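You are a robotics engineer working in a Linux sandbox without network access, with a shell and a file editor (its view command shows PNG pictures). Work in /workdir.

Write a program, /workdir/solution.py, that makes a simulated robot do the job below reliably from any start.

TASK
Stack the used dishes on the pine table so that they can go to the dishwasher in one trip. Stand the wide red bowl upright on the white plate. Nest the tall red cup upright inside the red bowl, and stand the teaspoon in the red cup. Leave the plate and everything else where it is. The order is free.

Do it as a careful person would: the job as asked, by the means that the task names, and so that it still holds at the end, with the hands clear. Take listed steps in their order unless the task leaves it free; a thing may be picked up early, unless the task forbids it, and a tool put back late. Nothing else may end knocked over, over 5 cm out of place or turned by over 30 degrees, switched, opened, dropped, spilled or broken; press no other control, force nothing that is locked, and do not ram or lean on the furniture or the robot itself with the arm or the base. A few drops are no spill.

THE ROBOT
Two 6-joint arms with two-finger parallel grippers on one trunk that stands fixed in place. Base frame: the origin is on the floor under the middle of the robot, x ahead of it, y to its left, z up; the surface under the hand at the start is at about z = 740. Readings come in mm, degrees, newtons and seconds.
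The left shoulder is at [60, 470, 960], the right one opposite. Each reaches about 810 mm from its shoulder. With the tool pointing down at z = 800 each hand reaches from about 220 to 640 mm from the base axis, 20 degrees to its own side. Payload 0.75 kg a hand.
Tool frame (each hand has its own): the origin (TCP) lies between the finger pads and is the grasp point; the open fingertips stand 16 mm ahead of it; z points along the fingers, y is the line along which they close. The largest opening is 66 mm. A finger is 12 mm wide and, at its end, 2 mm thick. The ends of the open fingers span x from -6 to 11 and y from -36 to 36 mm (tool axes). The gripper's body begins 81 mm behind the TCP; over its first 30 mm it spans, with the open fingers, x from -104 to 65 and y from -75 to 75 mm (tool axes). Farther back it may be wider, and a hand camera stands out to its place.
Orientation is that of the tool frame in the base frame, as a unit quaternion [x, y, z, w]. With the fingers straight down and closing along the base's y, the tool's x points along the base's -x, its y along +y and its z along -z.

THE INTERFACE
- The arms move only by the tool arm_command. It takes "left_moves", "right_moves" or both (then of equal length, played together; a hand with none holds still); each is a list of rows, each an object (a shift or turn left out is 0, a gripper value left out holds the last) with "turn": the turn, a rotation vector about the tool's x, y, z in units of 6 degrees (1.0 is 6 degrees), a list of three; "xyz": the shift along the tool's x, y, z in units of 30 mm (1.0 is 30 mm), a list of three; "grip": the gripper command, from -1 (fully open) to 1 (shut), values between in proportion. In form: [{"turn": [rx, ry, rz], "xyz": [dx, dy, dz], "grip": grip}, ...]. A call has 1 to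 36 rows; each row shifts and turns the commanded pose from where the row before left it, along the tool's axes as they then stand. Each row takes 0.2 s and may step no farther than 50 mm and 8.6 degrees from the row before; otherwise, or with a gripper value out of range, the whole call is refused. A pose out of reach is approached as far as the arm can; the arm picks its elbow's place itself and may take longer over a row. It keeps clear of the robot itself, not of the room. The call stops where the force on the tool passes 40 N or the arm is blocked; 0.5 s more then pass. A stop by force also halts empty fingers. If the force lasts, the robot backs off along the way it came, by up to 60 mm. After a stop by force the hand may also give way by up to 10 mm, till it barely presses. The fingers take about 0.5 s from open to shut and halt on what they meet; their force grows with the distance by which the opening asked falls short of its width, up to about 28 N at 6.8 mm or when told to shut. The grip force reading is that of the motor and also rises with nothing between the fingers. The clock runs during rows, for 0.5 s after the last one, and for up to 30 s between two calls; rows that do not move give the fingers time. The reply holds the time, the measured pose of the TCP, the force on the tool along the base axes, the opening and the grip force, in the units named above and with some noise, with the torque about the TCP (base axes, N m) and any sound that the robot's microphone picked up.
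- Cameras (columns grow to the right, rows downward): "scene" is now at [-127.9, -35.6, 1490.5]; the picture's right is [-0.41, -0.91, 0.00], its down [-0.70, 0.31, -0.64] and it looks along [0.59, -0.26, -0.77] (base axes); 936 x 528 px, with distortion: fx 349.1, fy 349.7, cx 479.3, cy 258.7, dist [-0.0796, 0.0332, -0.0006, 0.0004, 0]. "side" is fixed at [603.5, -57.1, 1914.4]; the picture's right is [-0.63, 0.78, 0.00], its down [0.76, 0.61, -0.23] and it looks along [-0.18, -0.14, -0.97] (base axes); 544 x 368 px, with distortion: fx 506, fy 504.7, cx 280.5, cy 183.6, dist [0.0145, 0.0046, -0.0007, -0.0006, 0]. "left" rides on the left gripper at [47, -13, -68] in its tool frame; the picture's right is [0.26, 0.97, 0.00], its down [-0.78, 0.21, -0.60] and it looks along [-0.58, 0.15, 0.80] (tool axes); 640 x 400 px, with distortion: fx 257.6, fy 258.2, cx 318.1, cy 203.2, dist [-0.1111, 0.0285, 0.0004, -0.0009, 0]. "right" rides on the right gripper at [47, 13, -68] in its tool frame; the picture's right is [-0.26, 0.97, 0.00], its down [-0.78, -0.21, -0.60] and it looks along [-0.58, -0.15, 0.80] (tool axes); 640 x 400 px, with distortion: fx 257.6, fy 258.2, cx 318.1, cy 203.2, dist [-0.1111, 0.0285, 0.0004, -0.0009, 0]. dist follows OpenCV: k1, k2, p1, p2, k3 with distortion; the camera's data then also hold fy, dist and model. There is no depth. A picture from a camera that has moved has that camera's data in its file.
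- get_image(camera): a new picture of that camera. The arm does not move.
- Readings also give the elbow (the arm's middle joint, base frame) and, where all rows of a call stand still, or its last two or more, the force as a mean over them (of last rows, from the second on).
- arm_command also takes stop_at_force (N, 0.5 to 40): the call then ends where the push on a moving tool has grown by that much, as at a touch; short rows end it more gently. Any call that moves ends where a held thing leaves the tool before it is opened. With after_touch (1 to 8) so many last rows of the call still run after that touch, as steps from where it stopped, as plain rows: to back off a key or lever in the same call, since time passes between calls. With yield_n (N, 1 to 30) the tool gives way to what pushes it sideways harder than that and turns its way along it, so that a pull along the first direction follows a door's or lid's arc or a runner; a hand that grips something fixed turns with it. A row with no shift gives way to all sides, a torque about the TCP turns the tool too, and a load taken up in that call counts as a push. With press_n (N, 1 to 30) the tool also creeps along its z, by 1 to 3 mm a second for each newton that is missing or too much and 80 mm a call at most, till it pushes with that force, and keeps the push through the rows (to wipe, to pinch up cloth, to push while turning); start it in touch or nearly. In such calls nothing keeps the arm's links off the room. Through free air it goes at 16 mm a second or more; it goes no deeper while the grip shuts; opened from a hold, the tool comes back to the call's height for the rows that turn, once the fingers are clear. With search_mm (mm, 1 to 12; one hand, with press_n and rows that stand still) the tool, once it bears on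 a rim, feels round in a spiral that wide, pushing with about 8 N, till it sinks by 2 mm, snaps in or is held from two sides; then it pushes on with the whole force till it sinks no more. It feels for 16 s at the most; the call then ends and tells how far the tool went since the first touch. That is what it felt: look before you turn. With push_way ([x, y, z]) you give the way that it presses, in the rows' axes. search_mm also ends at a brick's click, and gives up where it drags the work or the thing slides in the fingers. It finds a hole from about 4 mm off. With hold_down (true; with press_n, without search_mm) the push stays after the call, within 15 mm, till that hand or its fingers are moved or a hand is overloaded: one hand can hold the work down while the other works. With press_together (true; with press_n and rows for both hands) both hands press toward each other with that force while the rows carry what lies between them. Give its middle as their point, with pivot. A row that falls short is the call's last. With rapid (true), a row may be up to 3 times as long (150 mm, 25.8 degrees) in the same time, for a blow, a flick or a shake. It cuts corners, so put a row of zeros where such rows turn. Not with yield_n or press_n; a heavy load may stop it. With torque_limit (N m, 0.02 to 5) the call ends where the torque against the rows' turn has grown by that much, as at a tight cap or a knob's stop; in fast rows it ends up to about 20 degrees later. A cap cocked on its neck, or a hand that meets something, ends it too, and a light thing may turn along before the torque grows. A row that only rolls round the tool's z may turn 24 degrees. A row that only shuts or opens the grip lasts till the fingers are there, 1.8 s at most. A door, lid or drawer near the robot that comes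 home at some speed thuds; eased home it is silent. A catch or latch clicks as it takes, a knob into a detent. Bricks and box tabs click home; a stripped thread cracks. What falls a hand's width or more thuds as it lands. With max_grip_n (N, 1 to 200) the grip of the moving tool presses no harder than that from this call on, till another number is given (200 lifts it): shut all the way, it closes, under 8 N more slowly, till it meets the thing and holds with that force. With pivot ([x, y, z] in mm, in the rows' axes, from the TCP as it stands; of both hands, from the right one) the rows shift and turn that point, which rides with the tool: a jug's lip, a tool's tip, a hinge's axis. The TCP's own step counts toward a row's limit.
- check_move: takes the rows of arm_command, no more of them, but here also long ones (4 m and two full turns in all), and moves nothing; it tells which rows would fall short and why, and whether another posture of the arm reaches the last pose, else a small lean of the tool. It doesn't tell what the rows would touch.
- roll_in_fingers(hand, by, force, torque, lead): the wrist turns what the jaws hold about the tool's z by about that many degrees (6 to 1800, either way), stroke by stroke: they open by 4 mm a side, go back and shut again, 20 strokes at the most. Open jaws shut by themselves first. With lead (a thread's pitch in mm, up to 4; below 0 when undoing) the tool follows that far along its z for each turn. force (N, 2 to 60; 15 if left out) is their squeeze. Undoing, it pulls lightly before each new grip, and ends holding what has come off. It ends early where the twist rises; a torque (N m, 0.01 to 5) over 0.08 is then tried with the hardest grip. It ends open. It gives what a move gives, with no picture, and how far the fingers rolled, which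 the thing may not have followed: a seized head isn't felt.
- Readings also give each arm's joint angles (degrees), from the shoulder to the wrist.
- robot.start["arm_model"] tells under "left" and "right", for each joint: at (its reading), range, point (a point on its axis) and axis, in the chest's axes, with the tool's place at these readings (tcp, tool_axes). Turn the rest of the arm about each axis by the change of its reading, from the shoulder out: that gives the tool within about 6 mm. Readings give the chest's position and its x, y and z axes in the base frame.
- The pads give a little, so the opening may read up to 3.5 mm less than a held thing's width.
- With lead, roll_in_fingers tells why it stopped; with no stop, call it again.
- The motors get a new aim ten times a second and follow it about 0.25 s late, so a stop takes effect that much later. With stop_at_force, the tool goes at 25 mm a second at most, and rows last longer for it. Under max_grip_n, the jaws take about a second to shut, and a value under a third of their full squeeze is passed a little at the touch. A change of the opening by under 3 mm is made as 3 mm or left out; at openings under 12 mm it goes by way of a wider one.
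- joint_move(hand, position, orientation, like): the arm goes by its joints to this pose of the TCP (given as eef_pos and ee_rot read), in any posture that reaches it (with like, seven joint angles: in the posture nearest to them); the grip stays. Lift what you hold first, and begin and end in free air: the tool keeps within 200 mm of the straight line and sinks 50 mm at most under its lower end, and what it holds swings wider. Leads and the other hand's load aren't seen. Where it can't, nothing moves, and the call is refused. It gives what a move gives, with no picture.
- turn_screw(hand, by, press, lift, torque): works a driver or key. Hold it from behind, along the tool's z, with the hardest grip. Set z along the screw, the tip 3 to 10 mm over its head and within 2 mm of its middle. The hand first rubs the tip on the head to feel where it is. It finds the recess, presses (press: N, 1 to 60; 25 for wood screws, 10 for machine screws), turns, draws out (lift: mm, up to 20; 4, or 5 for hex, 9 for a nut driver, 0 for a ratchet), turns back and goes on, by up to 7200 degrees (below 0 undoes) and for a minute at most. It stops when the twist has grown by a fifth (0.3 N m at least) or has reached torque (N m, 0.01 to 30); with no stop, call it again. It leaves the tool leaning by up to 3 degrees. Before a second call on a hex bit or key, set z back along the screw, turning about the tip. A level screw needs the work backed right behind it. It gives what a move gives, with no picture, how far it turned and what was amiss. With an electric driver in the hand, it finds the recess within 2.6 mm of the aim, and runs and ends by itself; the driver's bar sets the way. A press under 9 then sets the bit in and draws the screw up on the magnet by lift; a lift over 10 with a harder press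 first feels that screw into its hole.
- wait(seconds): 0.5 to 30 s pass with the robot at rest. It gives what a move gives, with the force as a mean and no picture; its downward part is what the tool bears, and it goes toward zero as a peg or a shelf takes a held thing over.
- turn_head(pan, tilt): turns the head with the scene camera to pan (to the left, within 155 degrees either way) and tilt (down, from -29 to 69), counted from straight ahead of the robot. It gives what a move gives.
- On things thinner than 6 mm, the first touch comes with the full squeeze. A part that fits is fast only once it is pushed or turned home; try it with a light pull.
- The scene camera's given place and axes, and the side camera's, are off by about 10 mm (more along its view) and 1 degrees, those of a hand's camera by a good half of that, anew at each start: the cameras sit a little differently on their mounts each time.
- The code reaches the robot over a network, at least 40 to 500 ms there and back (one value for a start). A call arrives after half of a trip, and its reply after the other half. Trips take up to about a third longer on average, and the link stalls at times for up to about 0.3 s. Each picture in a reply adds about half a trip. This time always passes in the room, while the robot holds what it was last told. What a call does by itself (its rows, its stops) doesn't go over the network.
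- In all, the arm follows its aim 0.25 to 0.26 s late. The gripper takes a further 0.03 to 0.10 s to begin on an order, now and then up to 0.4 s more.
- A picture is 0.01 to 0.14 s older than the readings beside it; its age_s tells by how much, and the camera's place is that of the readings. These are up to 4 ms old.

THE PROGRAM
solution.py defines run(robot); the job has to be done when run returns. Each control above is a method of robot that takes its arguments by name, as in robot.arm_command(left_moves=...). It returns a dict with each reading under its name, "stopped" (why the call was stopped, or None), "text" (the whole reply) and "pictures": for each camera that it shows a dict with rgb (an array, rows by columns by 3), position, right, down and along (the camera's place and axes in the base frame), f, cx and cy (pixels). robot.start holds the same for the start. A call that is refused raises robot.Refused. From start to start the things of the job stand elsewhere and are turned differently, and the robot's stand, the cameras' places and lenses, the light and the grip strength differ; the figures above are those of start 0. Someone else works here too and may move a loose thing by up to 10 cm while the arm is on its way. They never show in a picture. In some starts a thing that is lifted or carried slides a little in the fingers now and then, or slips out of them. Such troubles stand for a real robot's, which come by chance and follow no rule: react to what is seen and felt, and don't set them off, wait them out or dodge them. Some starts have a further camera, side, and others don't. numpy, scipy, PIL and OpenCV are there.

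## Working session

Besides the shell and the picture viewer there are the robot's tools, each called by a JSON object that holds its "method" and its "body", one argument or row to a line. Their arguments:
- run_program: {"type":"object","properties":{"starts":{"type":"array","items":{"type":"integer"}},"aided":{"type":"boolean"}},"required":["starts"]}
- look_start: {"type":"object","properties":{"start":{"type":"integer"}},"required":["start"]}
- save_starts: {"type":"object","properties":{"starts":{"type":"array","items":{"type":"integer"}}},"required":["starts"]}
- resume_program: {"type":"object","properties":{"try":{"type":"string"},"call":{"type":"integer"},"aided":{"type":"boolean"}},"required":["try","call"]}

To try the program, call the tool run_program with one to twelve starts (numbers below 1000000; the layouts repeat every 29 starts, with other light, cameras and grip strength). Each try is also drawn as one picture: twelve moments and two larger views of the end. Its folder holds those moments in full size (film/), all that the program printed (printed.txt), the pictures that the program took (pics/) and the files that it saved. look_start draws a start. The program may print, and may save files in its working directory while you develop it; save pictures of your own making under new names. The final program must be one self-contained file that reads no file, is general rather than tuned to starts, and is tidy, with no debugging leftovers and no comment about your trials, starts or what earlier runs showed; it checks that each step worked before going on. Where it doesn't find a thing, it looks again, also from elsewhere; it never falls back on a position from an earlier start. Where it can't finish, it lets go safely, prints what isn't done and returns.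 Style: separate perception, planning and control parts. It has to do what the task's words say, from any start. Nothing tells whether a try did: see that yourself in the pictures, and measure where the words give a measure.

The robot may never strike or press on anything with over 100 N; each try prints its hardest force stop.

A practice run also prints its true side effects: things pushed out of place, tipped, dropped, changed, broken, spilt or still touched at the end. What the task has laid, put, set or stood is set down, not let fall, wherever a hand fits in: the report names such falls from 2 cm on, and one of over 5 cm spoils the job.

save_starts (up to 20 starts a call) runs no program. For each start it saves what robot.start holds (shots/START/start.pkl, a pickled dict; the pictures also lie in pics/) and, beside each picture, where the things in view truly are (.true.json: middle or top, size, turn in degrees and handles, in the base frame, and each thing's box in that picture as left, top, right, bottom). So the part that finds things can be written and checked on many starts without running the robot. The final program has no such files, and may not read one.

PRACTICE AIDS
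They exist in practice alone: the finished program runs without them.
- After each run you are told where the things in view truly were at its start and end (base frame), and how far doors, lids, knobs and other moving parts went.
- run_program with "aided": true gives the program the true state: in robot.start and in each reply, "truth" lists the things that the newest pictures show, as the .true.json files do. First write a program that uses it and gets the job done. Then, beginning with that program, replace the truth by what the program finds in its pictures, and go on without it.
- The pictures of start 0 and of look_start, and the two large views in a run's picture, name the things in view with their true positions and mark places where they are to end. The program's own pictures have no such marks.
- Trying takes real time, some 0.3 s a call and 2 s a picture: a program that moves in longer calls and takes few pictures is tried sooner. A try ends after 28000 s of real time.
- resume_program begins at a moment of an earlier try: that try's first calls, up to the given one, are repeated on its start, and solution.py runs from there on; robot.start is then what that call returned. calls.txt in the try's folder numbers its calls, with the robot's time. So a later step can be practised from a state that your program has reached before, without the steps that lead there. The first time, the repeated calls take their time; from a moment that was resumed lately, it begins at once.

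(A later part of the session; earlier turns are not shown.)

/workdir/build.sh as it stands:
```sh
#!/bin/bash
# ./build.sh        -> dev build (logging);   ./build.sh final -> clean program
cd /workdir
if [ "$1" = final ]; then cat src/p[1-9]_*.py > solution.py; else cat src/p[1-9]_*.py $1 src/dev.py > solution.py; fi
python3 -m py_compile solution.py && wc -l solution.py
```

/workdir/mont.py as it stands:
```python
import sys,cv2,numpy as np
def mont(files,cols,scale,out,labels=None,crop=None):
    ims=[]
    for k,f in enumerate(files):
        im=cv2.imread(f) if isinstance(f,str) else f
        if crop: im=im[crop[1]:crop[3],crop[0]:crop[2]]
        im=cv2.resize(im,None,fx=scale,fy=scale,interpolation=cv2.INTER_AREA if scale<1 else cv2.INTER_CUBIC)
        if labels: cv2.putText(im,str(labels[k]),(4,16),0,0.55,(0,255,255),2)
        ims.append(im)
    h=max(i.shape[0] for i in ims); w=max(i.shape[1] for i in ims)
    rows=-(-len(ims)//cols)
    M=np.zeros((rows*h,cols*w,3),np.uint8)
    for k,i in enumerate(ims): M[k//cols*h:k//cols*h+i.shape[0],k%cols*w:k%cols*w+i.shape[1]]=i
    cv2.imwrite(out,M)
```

View /workdir/runs/061_start48211/film.png

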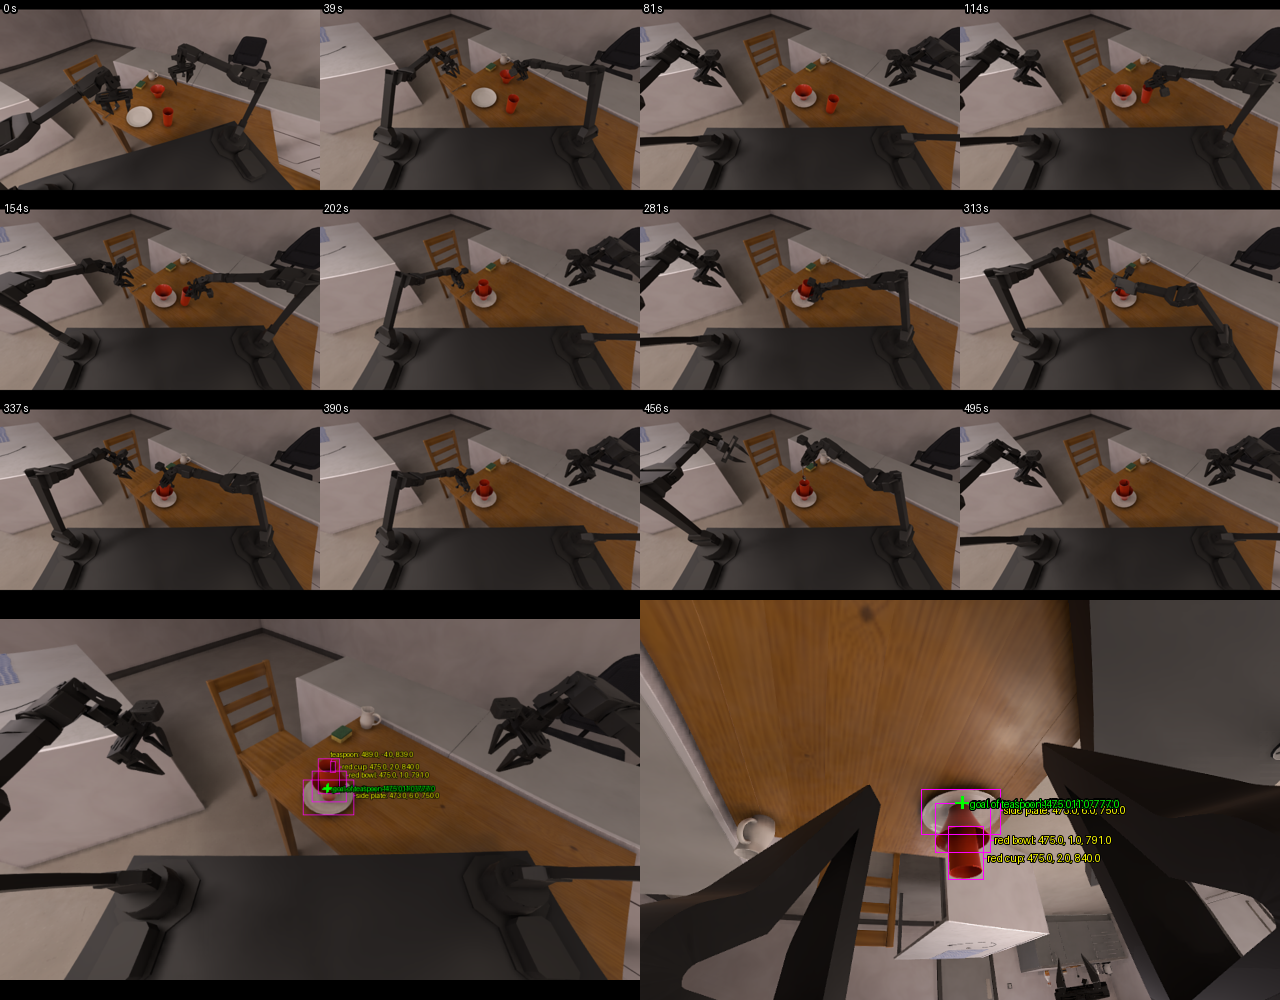

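View /workdir/runs/061_start999983/film.png

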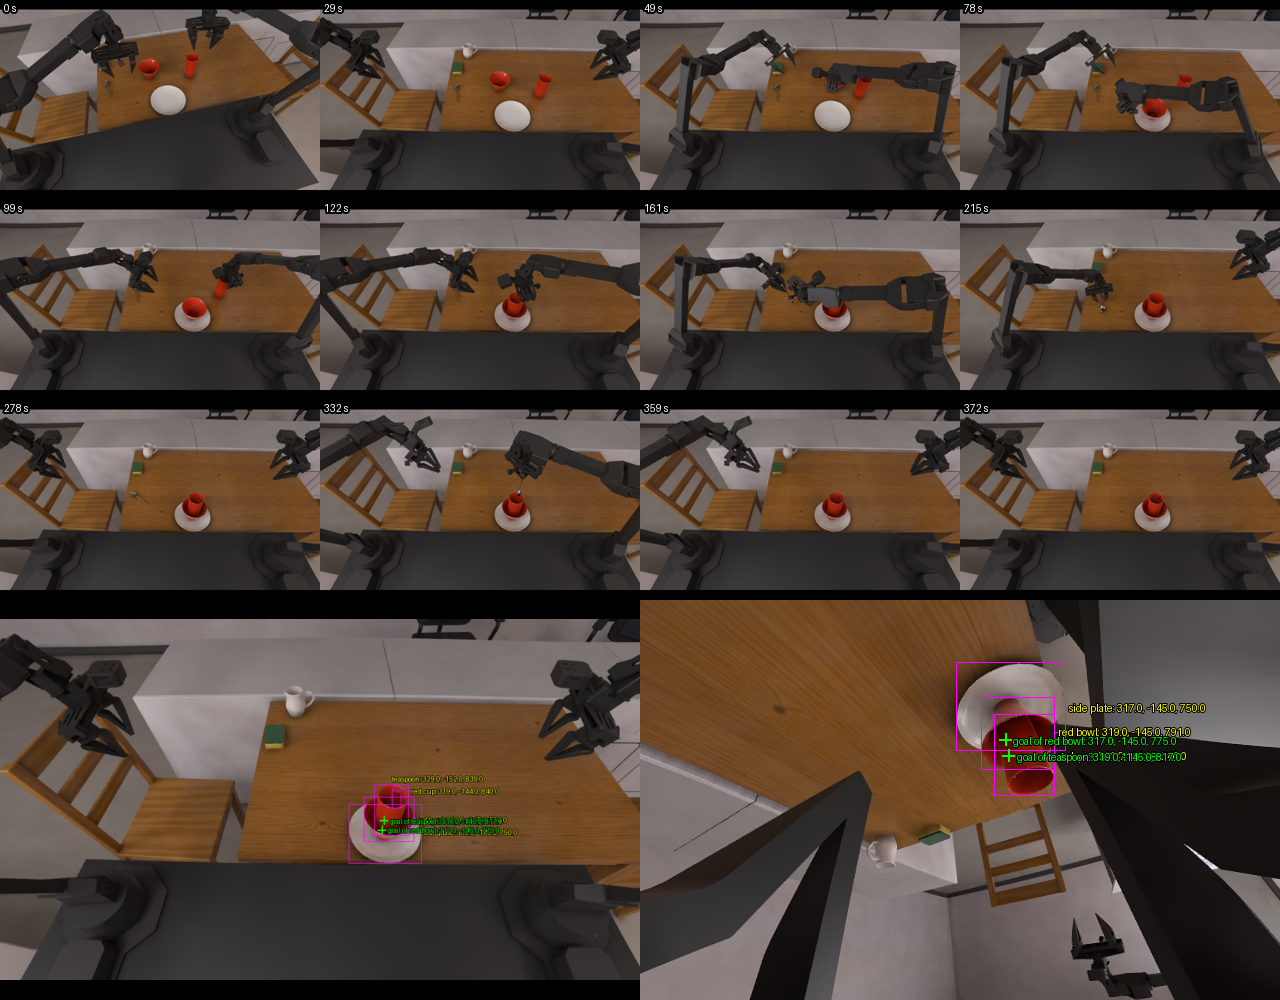

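```bash
cd /workdir; ls runs/061_start48211/pics | grep png | sed 's/.png//' | tr '\n' ' ' | cut -c900-3000; echo; ls runs/061_start999983/pics | grep png | sed 's/.png//' | tr '\n' ' ' | cut -c600-3000; echo; cat runs/061_start48211/pics/000_left.json; grep -n "def confirm_spoon" -B3 -A40 src/p2_perception.py
```

```text
 221_scene 222_left 223_right 227_scene 228_right 238_scene 239_right 246_scene 247_left 248_right 250_scene 251_left 252_right 259_scene 260_left 261_right 263_scene 264_left 265_right 276_scene 277_left 278_right 280_scene 281_right 284_scene 285_left 288_left 292_left 296_left 304_scene 305_left 306_right 311_scene 312_left 313_right 325_scene 326_left 327_right 331_scene 332_left 333_right 336_scene 337_left 338_right 357_scene 358_left 359_right 361_scene 362_right 

 186_scene 187_left 188_right 190_left 195_left 207_scene 208_left 209_right 238_scene 239_left 240_right 242_left 246_left 257_scene 258_left 259_right 272_scene 273_left 274_right 278_scene 279_left 280_right 284_scene 285_left 286_right 289_scene 290_left 291_right 307_scene 308_left 309_right 311_scene 312_right 

{"position": [232.9, 64.0, 1139.7], "right": [-0.2534, 0.9673, 0.0095], "down": [0.7797, 0.1984, 0.5939], "along": [0.5726, 0.1579, -0.8045], "f": 257.6, "cx": 318.1, "cy": 203.2, "fy": 258.2, "dist": [-0.1111, 0.0285, 0.0004, -0.0009, 0], "model": "radial", "age_s": 0.025}589-    return pose @ shift(2 * SPOON_MIDDLE) @ turn(Z, 180)
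590-
591-
592:def confirm_spoon(views, pose, plate, reach):
593-    """As refine_spoon, but with no likeness if the spoon rather lies the other way round or farther along."""
594-    found, score = refine_spoon(views, pose, plate, reach)
595-    slid = found @ shift(np.outer(np.r_[-100:-15:4, 16:101:4], X))
596-    slid = slid[np.argmax(sum(lying_likeness(view, slid, plate, 2.0) for view in views))]
597-    rivals = refine_spoon(views, turned_round(pose), plate, reach)[1], 0.9 * refine_spoon(views, slid, plate, 3)[1]
598-    return found, score if score > max(rivals) else 0.0
599-
600-
601-def odd_spots(view, table, plate):
602-    """Places that may be the spoon's bowl: grey spots on the table in reach, and dim ones on the plate."""
603-    cells = cv2.resize(FLOOR_PLAN, None, fx=2.5, fy=2.5) + 10 * Z
604-    in_reach = (cells[..., 0] > PLATFORM_FRONT) & (np.hypot(cells[..., 0], np.abs(cells[..., 1]) - 250) < 850)
605-    on_table = cv2.resize(cv2.dilate(table, np.ones((5, 5))), None, fx=2.5, fy=2.5) > 0
606-    on_plate = np.linalg.norm((cells - plate.foot)[..., :2], axis=-1) < PLATE.rim
607-    pixels = view.project(cells + 8 * Z * on_plate[..., None])
608-    tone, wood, white = (sample(view.maps[name], pixels) for name in ("tone", "wood", "white"))
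609-    spots = []
610-    for layer, ground, region, count in ((tone[..., 2], wood, on_table & in_reach, 15), (-white, white, on_plate, 5)):
611-        spot = cv2.GaussianBlur(layer, (0, 0), 2) - cv2.GaussianBlur(layer, (0, 0), 6)
612-        spot *= (spot == cv2.dilate(spot, np.ones((9, 9)))) & (cv2.blur(ground, (25, 25)) > 0.3) & region
613-        spots += list(cells.reshape(-1, 3)[np.argsort(-spot, axis=None)[:count]])
614-    return np.array(spots)
615-
616-
617-def find_spoon(views, table, plate, doubted=()):
618-    """The pose of the lying spoon and its likeness, trying it in every direction from every odd spot.
619-
620-    Doubted poses count for less.
621-    """
622-    def trust(poses):
623-        points = carry(poses, spoon_points())
624-        near = [np.linalg.norm(points - carry(pose, spoon_points()), axis=-1).max(-1) < 30 for pose in doubted]
625-        return (points[..., 0].mean(-1) > PLATFORM_FRONT) * 0.7 ** sum(near)
626-
627-    spots = np.concatenate([odd_spots(view, table, plate) for view in views]) * [1, 1, 0]
628-    poses = lying_spoon(spots[:, None] + np.c_[circle(-48, 0, 120)[:, :2], np.arange(0, 360, 3)], plate)
629-    scores = [trust(poses) * lying_likeness(view, poses, plate, 5.0) for view in views]
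630-    guesses = {(k, np.argmax(score[k])) for score in (*scores, sum(scores)) for k in np.argsort(-score.max(1))[:3]}
631-    fits = sorted((refine_spoon(views, poses[guess], plate, 9) for guess in sorted(guesses)), key=lambda fit: -fit[1])
632-    fits += [refine_spoon(views, turned_round(pose), plate, 12) for pose, _ in fits[:3]]
```

```bash
cd /workdir; ls runs/061_start48211/pics | grep png | sed 's/.png//' | tr '\n' ' ' | cut -c600-930; echo; python3 - <<'EOF'
from mont import mont
import cv2,glob,os
d='runs/061_start48211/pics/'
names=sorted(os.path.basename(f)[:-4] for f in glob.glob(d+'*.png'))
sel=[n for n in names if 180<=int(n[:3])<=223]
print(sel)
ims=[]
for n in sel:
    im=cv2.imread(d+n+'.png')
    if 'scene' in n: im=cv2.resize(im[130:330,300:620],None,fx=2,fy=2,interpolation=cv2.INTER_CUBIC)
    ims.append(im)
mont(ims,4,0.7,'v/a.png',sel)
EOF
```

```text
ht 143_scene 144_left 145_right 154_scene 155_left 156_right 159_scene 160_left 161_right 175_scene 176_left 177_right 179_left 185_left 188_scene 189_left 190_right 192_scene 193_left 196_scene 197_right 200_left 203_scene 204_left 205_right 207_scene 208_left 211_scene 212_right 215_left 219_right 221_scene 222_left 223_right 2

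['185_left', '188_scene', '189_left', '190_right', '192_scene', '193_left', '196_scene', '197_right', '200_left', '203_scene', '204_left', '205_right', '207_scene', '208_left', '211_scene', '212_right', '215_left', '219_right', '221_scene', '222_left', '223_right']
```

View /workdir/v/a.png

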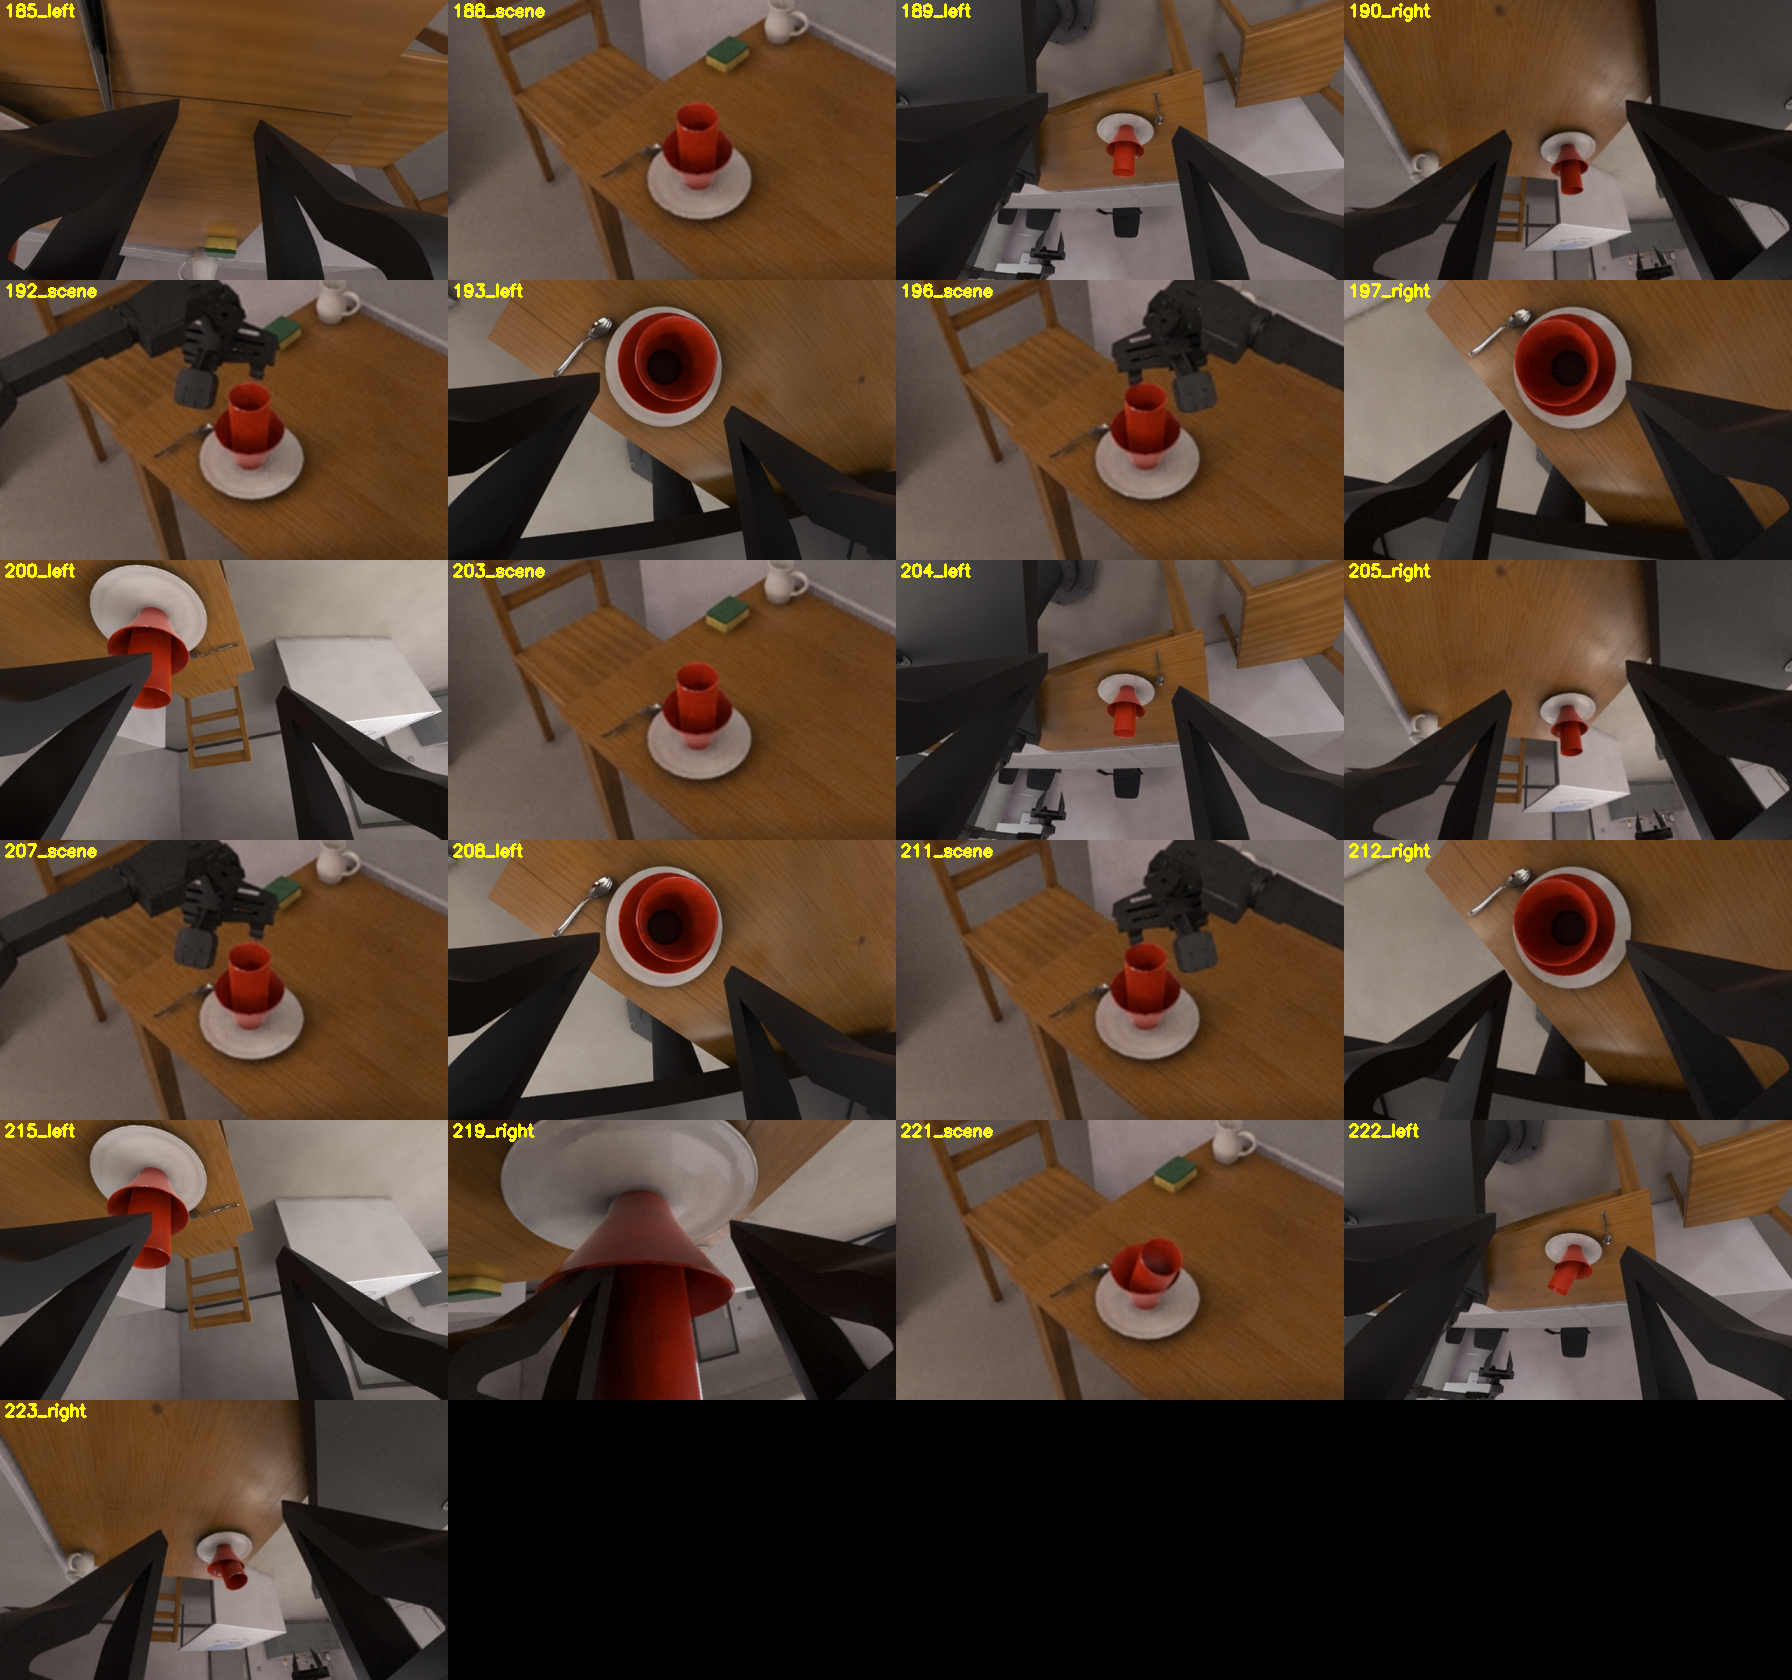

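```bash
cd /workdir; cat src/x6.py | head -60; cat src/dev.py; cat brief.sh; ./build.sh src/x6.py
```

```text
ROUNDS = 14


# ---------------- development wrapper (not part of the final program) ----------------
import pickle, sys, traceback, time as _time
_run = run
def run(robot):
    np.set_printoptions(suppress=True, precision=1, linewidth=220)
    out = open('out.txt', 'w'); G = globals(); LOG = []; state = {}
    real_print = print
    def log(*a): real_print(f"[{state['body'].readings['t']:6.1f}]" if 'body' in state else '', *a, file=out, flush=True)
    G['log'] = log
    G['print'] = lambda *a: (real_print(*a), log('PRINT', *a))
    def wrap(owner, name, after=None, before=None):
        f = getattr(owner, name) if not isinstance(owner, dict) else owner[name]
        def g(*a, **k):
            if before: before(*a, **k)
            r = f(*a, **k)
            if after: after(r, *a, **k)
            return r
        if isinstance(owner, dict): owner[name] = g
        else: setattr(owner, name, g)
    wrap(Body, '__init__', after=lambda r, s, *a: state.update(body=s))
    def look(self, camera):
        r = self.robot.get_image(camera=camera); picture = r['pictures'][camera]
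        view = View(camera, picture, self.arms[camera].joints if camera in SIDES else None); self.place(view)
        view.n = len(LOG); state['truth'] = r.get('truth')
        pic = {k: v for k, v in picture.items() if k != 'rgb'}
        LOG.append(dict(cam=camera, pic=pic, png=cv2.imencode('.png', np.asarray(picture['rgb'])[:, :, ::-1])[1], q={s: a.joints for s, a in self.arms.items()}, w={s: a.opening for s, a in self.arms.items()},
                        truth=r.get('truth'), state=self.rig.state.copy(), info=self.rig.information.copy(), t=self.readings['t']))
        return view
    Body.look = look
    def fitted(r, rig, views, dishes, *a, **k):
        tr = {t['name'].split()[-1]: t for t in state.get('truth') or []}
        txt = ''
        for d, c in zip(*r):
            txt += f" | {d.shape.name} {d.foot} t{d.tilt:.1f} {c[0]:.0f}/{c[1]:.0f}"
            if d.shape.name in tr: t = tr[d.shape.name]; txt += f" err{d.pose[:3, 3] + d.pose[:3, 2] * d.shape.height / 2 - t['centre']} T{t.get('tilt')}"
        log('   fit', [(v.camera[0] + str(v.n)) for v in views], 'L' if rig.state is not state.get('old') else '-', txt); state['old'] = rig.state
        for v in views: LOG[v.n].update(pose=v.pose, dishes=[(d.shape.name, d.pose) for d in r[0]], guess=[(d.shape.name, d.pose, d.doubt) for d in dishes])
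    wrap(Rig, 'fit', after=fitted)
    def moved(r, arm, way, pace):
        aim = arm.body.rig.hand_pose(arm.side, arm.command - arm.trim); m = inverse(aim) @ arm.pose
        log(f"      {arm.side[0]} pace{pace:.0f} at", arm.pose[:3, 3], 'off', arm.pose[:3, 3] - aim[:3, 3], f"{np.linalg.norm(rotvec_of(m)):.1f}deg", 'F', arm.reading('contact_force'), 'w', arm.opening)
    wrap(Arm, 'follow', after=moved)
    wrap(Arm, 'grip', after=lambda r, arm, w, **k: log(f"   {arm.side} grip {w} ->", arm.opening, arm.reading('grip_force'), arm.pose[:3, 3], 'F', arm.reading('contact_force')))
    def spoon_txt(pose):
        t = [t for t in state.get('truth') or [] if t['name'] == 'teaspoon']
        c = carry(pose, np.array([[70, 0, 7.]]))[0]
        return f"{c} yaw {np.degrees(np.arctan2(pose[1, 0], pose[0, 0])):.0f} z {carry(pose, spoon_points())[:, 2].min():.0f}" + (f" err{c - t[0]['centre']} T{t[0]['yaw'], t[0]['tilt'], t[0]['foot_top_z']}" if t else '')
    def mark(views, pose):
        for v in views: LOG[v.n].update(spoon=pose, pose=v.pose)
    def found(r, views, *a):
        if r[0] is not None and sys._getframe(2).f_code.co_name not in ('find_spoon', 'confirm_spoon', '<genexpr>', '<listcomp>'): log('   spoon', [(v.camera[0] + str(v.n)) for v in views], f'{r[1]:.2f}', spoon_txt(r[0])); mark(views, r[0])
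    wrap(G, 'find_spoon', after=found); wrap(G, 'confirm_spoon', after=found)
    def heldf(r, views, tool, grip, *a):
        log('   held', [(v.camera[0] + str(v.n)) for v in views], f'{r[1]:.2f}', spoon_txt(tool @ inverse(r[0])), 'change', rotvec_of(grip @ inverse(r[0])), 'hold', carry(r[0], PINCH[None])[0]); mark(views, tool @ inverse(r[0]))
        for v in views: LOG[v.n].update(tool=tool, grip=grip)
    wrap(G, 'find_held_spoon', after=heldf)
    wrap(G, 'floor_cover', after=lambda r, v, cup: log('   within', [v.camera[0] + str(v.n)], r and round(r, 2), f'off axis {angle_between(v.eye - cup.foot - 146 * Z, Z):.0f}'))
    wrap(Arm, 'touch_down', after=lambda r, arm: log('   touch', arm.pose[:3, 3], arm.reading('contact_force'), 'tips', carry(arm.pose, finger_points(arm.opening))[:, 2].min().round(1)))
    wrap(Trouble, '__init__', before=lambda s, *a: log('TROUBLE', *a))
    for name in [n for n in vars(Job) if callable(vars(Job)[n]) and not n.startswith('_') and n not in ('look', 'travel', 'see_dishes', 'check_hold', 'take_hold', 'holds', 'part_hands', 'seen_grip')]:
        wrap(Job, name, before=lambda s, *a, name=name, **k: log(name, *[getattr(x, 'name', x) for x in a if isinstance(x, (str, Shape, int, float))]))
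    if 'dev_hooks' in G: G['dev_hooks'](wrap, log, LOG, state)
    t0 = _time.time()
    try: _run(robot)
    except Exception: log(traceback.format_exc()); real_print('CRASH', traceback.format_exc()[-900:])
    finally:
        log('real time', round(_time.time() - t0), 'pictures', len(LOG))
        pickle.dump(dict(log=LOG, model=robot.start['arm_model'], chest=robot.start['chest position']), open('log.pkl', 'wb'))
#!/bin/bash
# ./brief.sh RUN : compact log
for d in runs/$1*; do echo "== $d"; grep -E "TROUBLE|PRINT|grip 0|touch|held|spoon \[|within|move_|real time|Error|put_aside" $d/out.txt | grep -v "PRINT Trying" | cut -c1-${2:-190}; done
2320 solution.py
```

{"method": "run_program", "body": {
  "starts": [48211,999983,3000],
  "aided": true
}}

```text
start 48211: the program ran to its end; ended at 380 s after 295 calls; force stops 0; side effects: none; picture: runs/062_start48211/film.png
truly, at the start (base frame, mm): red bowl middle [663.0, -194.0, 785.0], turned -97.0 degrees; side plate middle [473.0, 6.0, 750.0], turned 85.0 degrees; red cup middle [354.0, -186.0, 813.0], turned -115.0 degrees; teaspoon middle [588.0, 218.0, 747.0], turned -54.0 degrees
truly, at the end (base frame, mm): red bowl middle [475.0, 12.0, 791.0], turned -95.0 degrees; side plate middle [473.0, 6.0, 750.0], turned 85.0 degrees; red cup middle [475.0, 11.0, 840.0], turned -114.0 degrees; teaspoon middle [474.0, 0.0, 838.0], turned 62.0 degrees
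Trying again: the bowl has moved
Trying again: out of the right arm's reach
Trying again: the right hand cannot set the cup down there
Done: the bowl is on the plate, the cup in the bowl and the spoon in the cup.

start 999983: the program ran to its end; ended at 208 s after 179 calls; force stops 0; side effects: none; picture: runs/062_start999983/film.png
truly, at the start (base frame, mm): red bowl middle [531.0, -80.0, 785.0], turned 25.0 degrees; side plate middle [317.0, -145.0, 750.0], turned -86.0 degrees; red cup middle [481.0, -330.0, 813.0], turned -36.0 degrees; teaspoon middle [484.0, 187.0, 747.0], turned 12.0 degrees
truly, at the end (base frame, mm): red bowl middle [321.0, -145.0, 791.0], turned 41.0 degrees; side plate middle [317.0, -145.0, 750.0], turned -86.0 degrees; red cup middle [322.0, -145.0, 840.0], turned -37.0 degrees; teaspoon middle [334.0, -154.0, 839.0], turned 159.0 degrees
Done: the bowl is on the plate, the cup in the bowl and the spoon in the cup.

start 3000: the program ran to its end; ended at 274 s after 184 calls; force stops 0; side effects: none; picture: runs/062_start3000/film.png
truly, at the start (base frame, mm): red bowl middle [663.0, -194.0, 785.0], turned -97.0 degrees; side plate middle [473.0, 6.0, 750.0], turned 85.0 degrees; red cup middle [354.0, -186.0, 813.0], turned -115.0 degrees; teaspoon middle [588.0, 218.0, 747.0], turned -54.0 degrees
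truly, at the end (base frame, mm): red bowl middle [485.0, 14.0, 791.0], turned -94.0 degrees; side plate middle [473.0, 6.0, 750.0], turned 85.0 degrees; red cup middle [485.0, 13.0, 840.0], turned -103.0 degrees; teaspoon middle [488.0, 1.0, 838.0], turned 68.0 degrees
Done: the bowl is on the plate, the cup in the bowl and the spoon in the cup.
```

```bash
cd /workdir; cp final_055.py solution.py; awk '/move_dish cup/{f=1} f' runs/062_start48211/out.txt | grep -v "^.\{8\}       [lr] pace\(4\|10\)" | cut -c1-210 | head -90
```

```text
[ 101.5] move_dish cup
[ 101.5] watch
[ 105.6]       l pace36 at [413.4 204.4 997.6] off [ 1.   2.9 12.7] 1.6deg F [1.2, 0.7, 5.3] w 66.0
[ 105.6] take_dish cup
[ 111.3]       r pace36 at [ 316.  -193.7  952.9] off [ 1.2 -0.9  5.1] 1.1deg F [2.2, 0.3, 7.4] w 66.0
[ 111.3]    fit ['s34', 'r35'] L  | plate [469.6   2.4 740. ] t0.0 90/93 err[-3.4 -3.6  0. ] T0 | bowl [473.6   7.9 744.8] t0.4 142/147 err[-1.1 -4.  -1.7] T0 | cup [ 351.4 -189.4  740. ] t0.0 242/244 err[-2.6 
[ 113.2]    right grip 36.0 -> 36.0 0.1 [ 314.9 -194.   951. ] F [2.1, -1.4, 5.3]
[ 117.3]    fit ['s36', 'r37'] L  | plate [469.1   2.8 740. ] t0.0 77/79 err[-3.9 -3.2  0. ] T0 | bowl [472.6   8.6 745.3] t0.3 142/147 err[-2.1 -3.4 -1.2] T0 | cup [ 350.7 -188.9  740.1] t0.0 201/204 err[-3.3 
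[ 119.0]    right grip 0 -> 4.7 32.8 [ 316.7 -193.6  875.7] F [-1.8, -1.6, 4.9]
[ 121.4] seat_dish cup
[ 121.4]    fit ['s38', 'l39', 'r40'] L  | plate [469.    1.1 740.1] t0.0 115/118 err[-4.  -4.9  0.1] T0 | bowl [472.    6.5 745.8] t0.2 271/278 err[-2.9 -5.5 -0.7] T0 | cup [ 350.5 -175.9  758.9] t8.0 311/319 
[ 121.4] carry_dish
[ 126.7]       r pace20 at [ 440.3   10.6 1005.8] off [-1.2 -3.2  9.8] 0.5deg F [-22.3, -26.1, -11.9] w 3.4
[ 126.7]    fit ['s41', 'l42', 'r43'] L  | plate [469.2  -0.8 740.1] t0.0 137/141 err[-3.8 -6.8  0.1] T0 | bowl [471.9   4.3 745.9] t0.4 253/268 err[-3.1 -7.4 -0.6] T0 | cup [472.2  22.2 866.4] t8.2 253/258 err
[ 126.7] TROUBLE out of the right arm's reach
[ 126.7] PRINT Trying again: out of the right arm's reach
[ 126.7] withdraw
[ 126.7] put_aside
[ 130.0]       l pace36 at [ 317.3  423.4 1086.6] off [-1.1  0.5 -5.8] 1.6deg F [2.9, -0.4, -8.2] w 66.0
[ 130.0] stand_dish
[ 130.0]    fit ['s44', 'l45', 'r46'] L  | plate [469.   -0.6 740.1] t0.0 166/169 err[-4.  -6.6  0.1] T0 | bowl [471.2   4.7 746.8] t0.3 255/270 err[-3.7 -7.1  0.3] T0 | cup [472.3  22.9 866.5] t8.2 239/243 err
[ 130.0] carry_dish
[ 135.1]       r pace20 at [ 299.6 -112.4  916.3] off [2.1 1.6 6.9] 0.4deg F [8.0, 9.0, 2.7] w 3.1
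[ 136.9]    fit ['s47', 'l48', 'r49'] L  | plate [469.4  -0.7 740. ] t0.0 141/145 err[-3.6 -6.7  0. ] T0 | bowl [472.1   4.7 746.3] t0.4 267/274 err[-2.6 -7.4 -0.2] T0 | cup [ 330.5 -120.4  772.8] t0.4 300/304 
[ 140.3] set_dish_down
[ 142.6]    touch [ 299.  -112.9  880.7] [0.4, 1.6, 8.9] tips 864.8
[ 142.6]    fit ['s50', 'l51', 'r52'] L  | plate [468.8  -0.8 740.1] t0.0 142/146 err[-4.2 -6.8  0.1] T0 | bowl [471.7   4.3 746.2] t0.3 268/276 err[-3.1 -7.6 -0.3] T0 | cup [ 331.5 -118.3  742.1] t0.5 296/300 
[ 142.6] release_dish
[ 144.7]    right grip 36.0 -> 36.3 0.1 [ 298.3 -112.2  880. ] F [-0.6, 0.4, 5.4]
[ 155.1]       r pace36 at [ 316.4 -439.  1086.1] off [ 2.5 -0.1 -0. ] 0.8deg F [11.0, 0.9, 3.8] w 36.3
[ 157.1]    right grip 66.0 -> 66.0 0.1 [ 314.7 -439.7 1083.9] F [10.8, -2.0, 4.9]
[ 157.1] next_step
[ 157.1] survey
[ 157.1] other_views
[ 157.1]    fit ['s53', 'l54', 'r55'] L  | plate [469.9  -0.  739.9] t0.0 148/155 err[-3.1 -6.  -0.1] T0 | bowl [472.4   5.3 746.3] t0.3 383/391 err[-2.4 -6.8 -0.2] T0 | cup [ 332.9 -117.8  740.1] t0.1 417/425 
[ 157.1] see_spoon
[ 157.1]    spoon ['s53', 'l54', 'r55'] 0.78 [586.  211.3 747. ] yaw -54 z 742 err[-2.  -6.7  0. ] T(-54.0, 0, [740.0, 754.0])
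[ 157.1] move_dish cup
[ 157.1] watch
[ 161.5]       l pace36 at [479.5 210.2 992.9] off [-2.8  3.1  8.3] 0.7deg F [-15.0, 4.1, -1.7] w 66.0
[ 161.5] take_dish cup
[ 165.6]       r pace36 at [ 339.4 -155.   953.2] off [ 0.4 -1.6  5.1] 1.1deg F [2.4, 2.2, 7.1] w 66.0
[ 165.6]    fit ['s56', 'r57'] L  | plate [469.7  -0.4 739.9] t0.0 90/95 err[-3.3 -6.4 -0.1] T0 | bowl [472.    5.2 745.9] t0.3 231/242 err[-2.8 -7.  -0.6] T0 | cup [ 333.1 -118.1  740.2] t0.1 272/288 err[-2.8 
[ 167.3]    right grip 36.0 -> 36.0 0.0 [ 338.3 -154.5  951.7] F [-0.4, -2.4, 3.7]
[ 171.6]    fit ['s58', 'r59'] L  | plate [469.6  -0.4 740. ] t0.0 80/86 err[-3.4 -6.4 -0. ] T0 | bowl [472.2   5.2 745.8] t0.3 191/197 err[-2.7 -7.  -0.7] T0 | cup [ 333.3 -118.   740.1] t0.1 175/236 err[-2.7 
[ 173.4]    right grip 0 -> 5.3 33.3 [ 338.9 -151.7  875.5] F [-3.1, -6.2, 2.6]
[ 175.5] seat_dish cup
[ 175.5]    fit ['s60', 'l61', 'r62'] L  | plate [467.8   1.4 740.1] t0.0 111/121 err[-5.2 -4.6  0.1] T0 | bowl [470.5   6.8 746. ] t0.1 316/332 err[-4.4 -5.3 -0.5] T0 | cup [ 350.  -144.6  759.2] t14.2 147/245
[ 175.5]    fit ['s60', 'l61', 'r62'] -  | cup [ 349.4 -143.5  758.9] t14.5 148/243 err[-14.5 -18.6   3.6] T14 | plate [466.6   2.5 740.1] t0.0 108/118 err[-6.4 -3.5  0.1] T0 | bowl [469.4   8.  745.9] t0.2 315
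[ 175.5] carry_dish
[ 180.6]       r pace20 at [ 476.3  -23.6 1008. ] off [-2.9  1.8 18.7] 1.4deg F [3.5, 4.0, 7.5] w 2.5
[ 180.6]    fit ['s63', 'l64', 'r65'] -  | plate [466.2  -2.2 740.1] t0.0 141/151 err[-6.8 -8.2  0.1] T0 | bowl [468.8   3.3 745.8] t0.3 320/328 err[-6.  -8.7 -0.7] T0 | cup [492.4  45.3 882.5] t19.3 252/303 er
[ 180.6] TROUBLE the right hand cannot set the cup down there
[ 180.6] PRINT Trying again: the right hand cannot set the cup down there
[ 180.6] withdraw
[ 180.6] put_aside
[ 184.2]       l pace36 at [ 320.6  424.5 1092.2] off [ 2.6  0.  -1. ] 1.2deg F [12.2, 0.1, 5.3] w 66.0
[ 184.2] stand_dish
[ 184.2]    fit ['s66', 'l67', 'r68'] L  | plate [468.    0.4 740. ] t0.0 177/184 err[-5.  -5.6  0. ] T0 | bowl [470.4   5.6 746.3] t0.3 319/328 err[-4.3 -6.4 -0.2] T0 | cup [494.   47.7 880.9] t19.5 245/283 er
[ 184.2] carry_dish
[ 189.0]       r pace20 at [ 338.7 -150.4  915. ] off [1.9 1.5 3.4] 0.5deg F [10.8, 11.4, 0.0] w 2.2
[ 191.6]    fit ['s69', 'l70', 'r71'] L  | plate [468.4   0.6 740. ] t0.0 162/166 err[-4.6 -5.4 -0. ] T0 | bowl [471.2   5.7 745.8] t0.6 266/276 err[-3.4 -6.4 -0.7] T0 | cup [ 329.2 -121.3  769.8] t0.8 307/345 
[ 194.8] set_dish_down
[ 197.1]    touch [ 337.6 -151.1  883.2] [2.6, 3.0, 9.6] tips 867.2
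[ 197.1]    fit ['s72', 'l73', 'r74'] L  | plate [468.1   0.7 740. ] t0.0 162/166 err[-4.9 -5.3 -0. ] T0 | bowl [470.8   5.7 745.9] t0.5 270/275 err[-3.8 -6.3 -0.6] T0 | cup [ 329.7 -118.   742. ] t0.6 301/341 
[ 197.1] release_dish
[ 199.1]    right grip 36.0 -> 36.3 0.0 [ 338.3 -151.8  881.1] F [-3.4, -2.7, 3.4]
[ 207.8]       r pace36 at [ 315.6 -437.2 1086.3] off [ 3.5  0.3 -0. ] 0.9deg F [12.4, -0.4, 5.6] w 36.3
[ 209.8]    right grip 66.0 -> 66.0 0.0 [ 313.5 -438.1 1083.8] F [11.1, -2.2, 6.1]
[ 209.8] next_step
[ 209.8] survey
[ 209.8] other_views
[ 209.8]    fit ['s75', 'l76', 'r77'] L  | plate [468.7   1.3 739.9] t0.0 151/157 err[-4.3 -4.7 -0.1] T0 | bowl [471.3   6.3 746.2] t0.3 384/391 err[-3.4 -5.6 -0.3] T0 | cup [ 330.6 -116.8  740.1] t0.2 419/425 
[ 209.8] see_spoon
[ 209.8]    spoon ['s75', 'l76', 'r77'] 0.74 [585.3 212.3 747. ] yaw -54 z 742 err[-2.7 -5.7  0. ] T(-54.0, 0, [740.0, 754.0])
[ 209.8] move_dish cup
[ 209.8] watch
[ 216.9]       r pace36 at [ 444.1 -257.7 1038.8] off [-5.6 -4.5 -1.5] 0.6deg F [-15.2, -3.7, -3.8] w 66.0
[ 216.9] take_dish cup
[ 222.2]       l pace36 at [ 299.3 -100.5  959.9] off [ 2.3  2.9 11.9] 1.1deg F [-11.6, 21.5, -2.5] w 66.0
[ 222.2]    fit ['s78', 'l79'] L  | plate [468.5   0.9 740. ] t0.0 79/80 err[-4.5 -5.1 -0. ] T0 | bowl [469.6   6.2 747.8] t0.7 138/142 err[-5.7 -6.3  1.3] T0 | cup [ 330.7 -117.6  740. ] t0.1 225/230 err[-5.3 
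[ 224.0]    left grip 36.0 -> 36.0 0.0 [ 299.9 -101.2  960.5] F [-12.3, 22.2, -3.5]
[ 228.9]    fit ['s80', 'l81'] L  | plate [467.6   0.9 740. ] t0.0 46/46 err[-5.4 -5.1  0. ] T0 | bowl [469.3   5.9 751.5] t5.5 27/36 err[-9.6 -7.9  4.8] T0 | cup [ 330.3 -117.4  740. ] t0.1 181/186 err[-5.8 -4
[ 230.7]    left grip 0 -> 5.9 32.9 [ 297.9 -105.   875.4] F [-7.5, 13.0, 2.0]
[ 234.8] seat_dish cup
[ 234.8]    fit ['s82', 'l83', 'r84'] L  | plate [468.2   1.3 740. ] t0.0 71/71 err[-4.8 -4.7 -0. ] T0 | bowl [470.6   6.9 745.9] t0.4 155/157 err[-4.1 -5.3 -0.6] T0 | cup [ 327.  -122.   758.3] t3.7 211/219 er
[ 234.8] carry_dish
[ 239.7]       l pace20 at [ 439.3    6.  1006.1] off [-0.4 -2.  11.2] 1.2deg F [15.9, -15.5, 4.7] w 5.3
[ 239.7]    fit ['s85', 'l86', 'r87'] L  | plate [467.9   0.8 740. ] t0.0 122/127 err[-5.1 -5.2  0. ] T0 | bowl [469.9   6.8 746.7] t0.5 234/242 err[-4.9 -5.5  0.2] T0 | cup [471.3   2.5 868.7] t1.0 253/261 err
[ 248.1]    fit ['s88', 'l89', 'r90'] L  | plate [468.2   0.9 740. ] t0.0 121/127 err[-4.8 -5.1  0. ] T0 | bowl [469.7   6.6 746.9] t0.5 218/237 err[-4.9 -5.6  0.4] T0 | cup [468.1   6.2 790.1] t0.5 232/240 err
```

```bash
cd /workdir; python3 - <<'EOF'
from mont import mont
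import cv2,glob,os
d='runs/061_start999983/pics/'
names=sorted(os.path.basename(f)[:-4] for f in glob.glob(d+'*.png'))
sel=[n for n in names if 135<=int(n[:3])<=259]
print(sel)
sel=[n for n in sel if 'scene' not in n]
mont([d+n+'.png' for n in sel],4,0.7,'v/a.png',sel)
EOF
```

```text
['135_left', '139_left', '151_scene', '152_left', '153_right', '186_scene', '187_left', '188_right', '190_left', '195_left', '207_scene', '208_left', '209_right', '238_scene', '239_left', '240_right', '242_left', '246_left', '257_scene', '258_left', '259_right']
```

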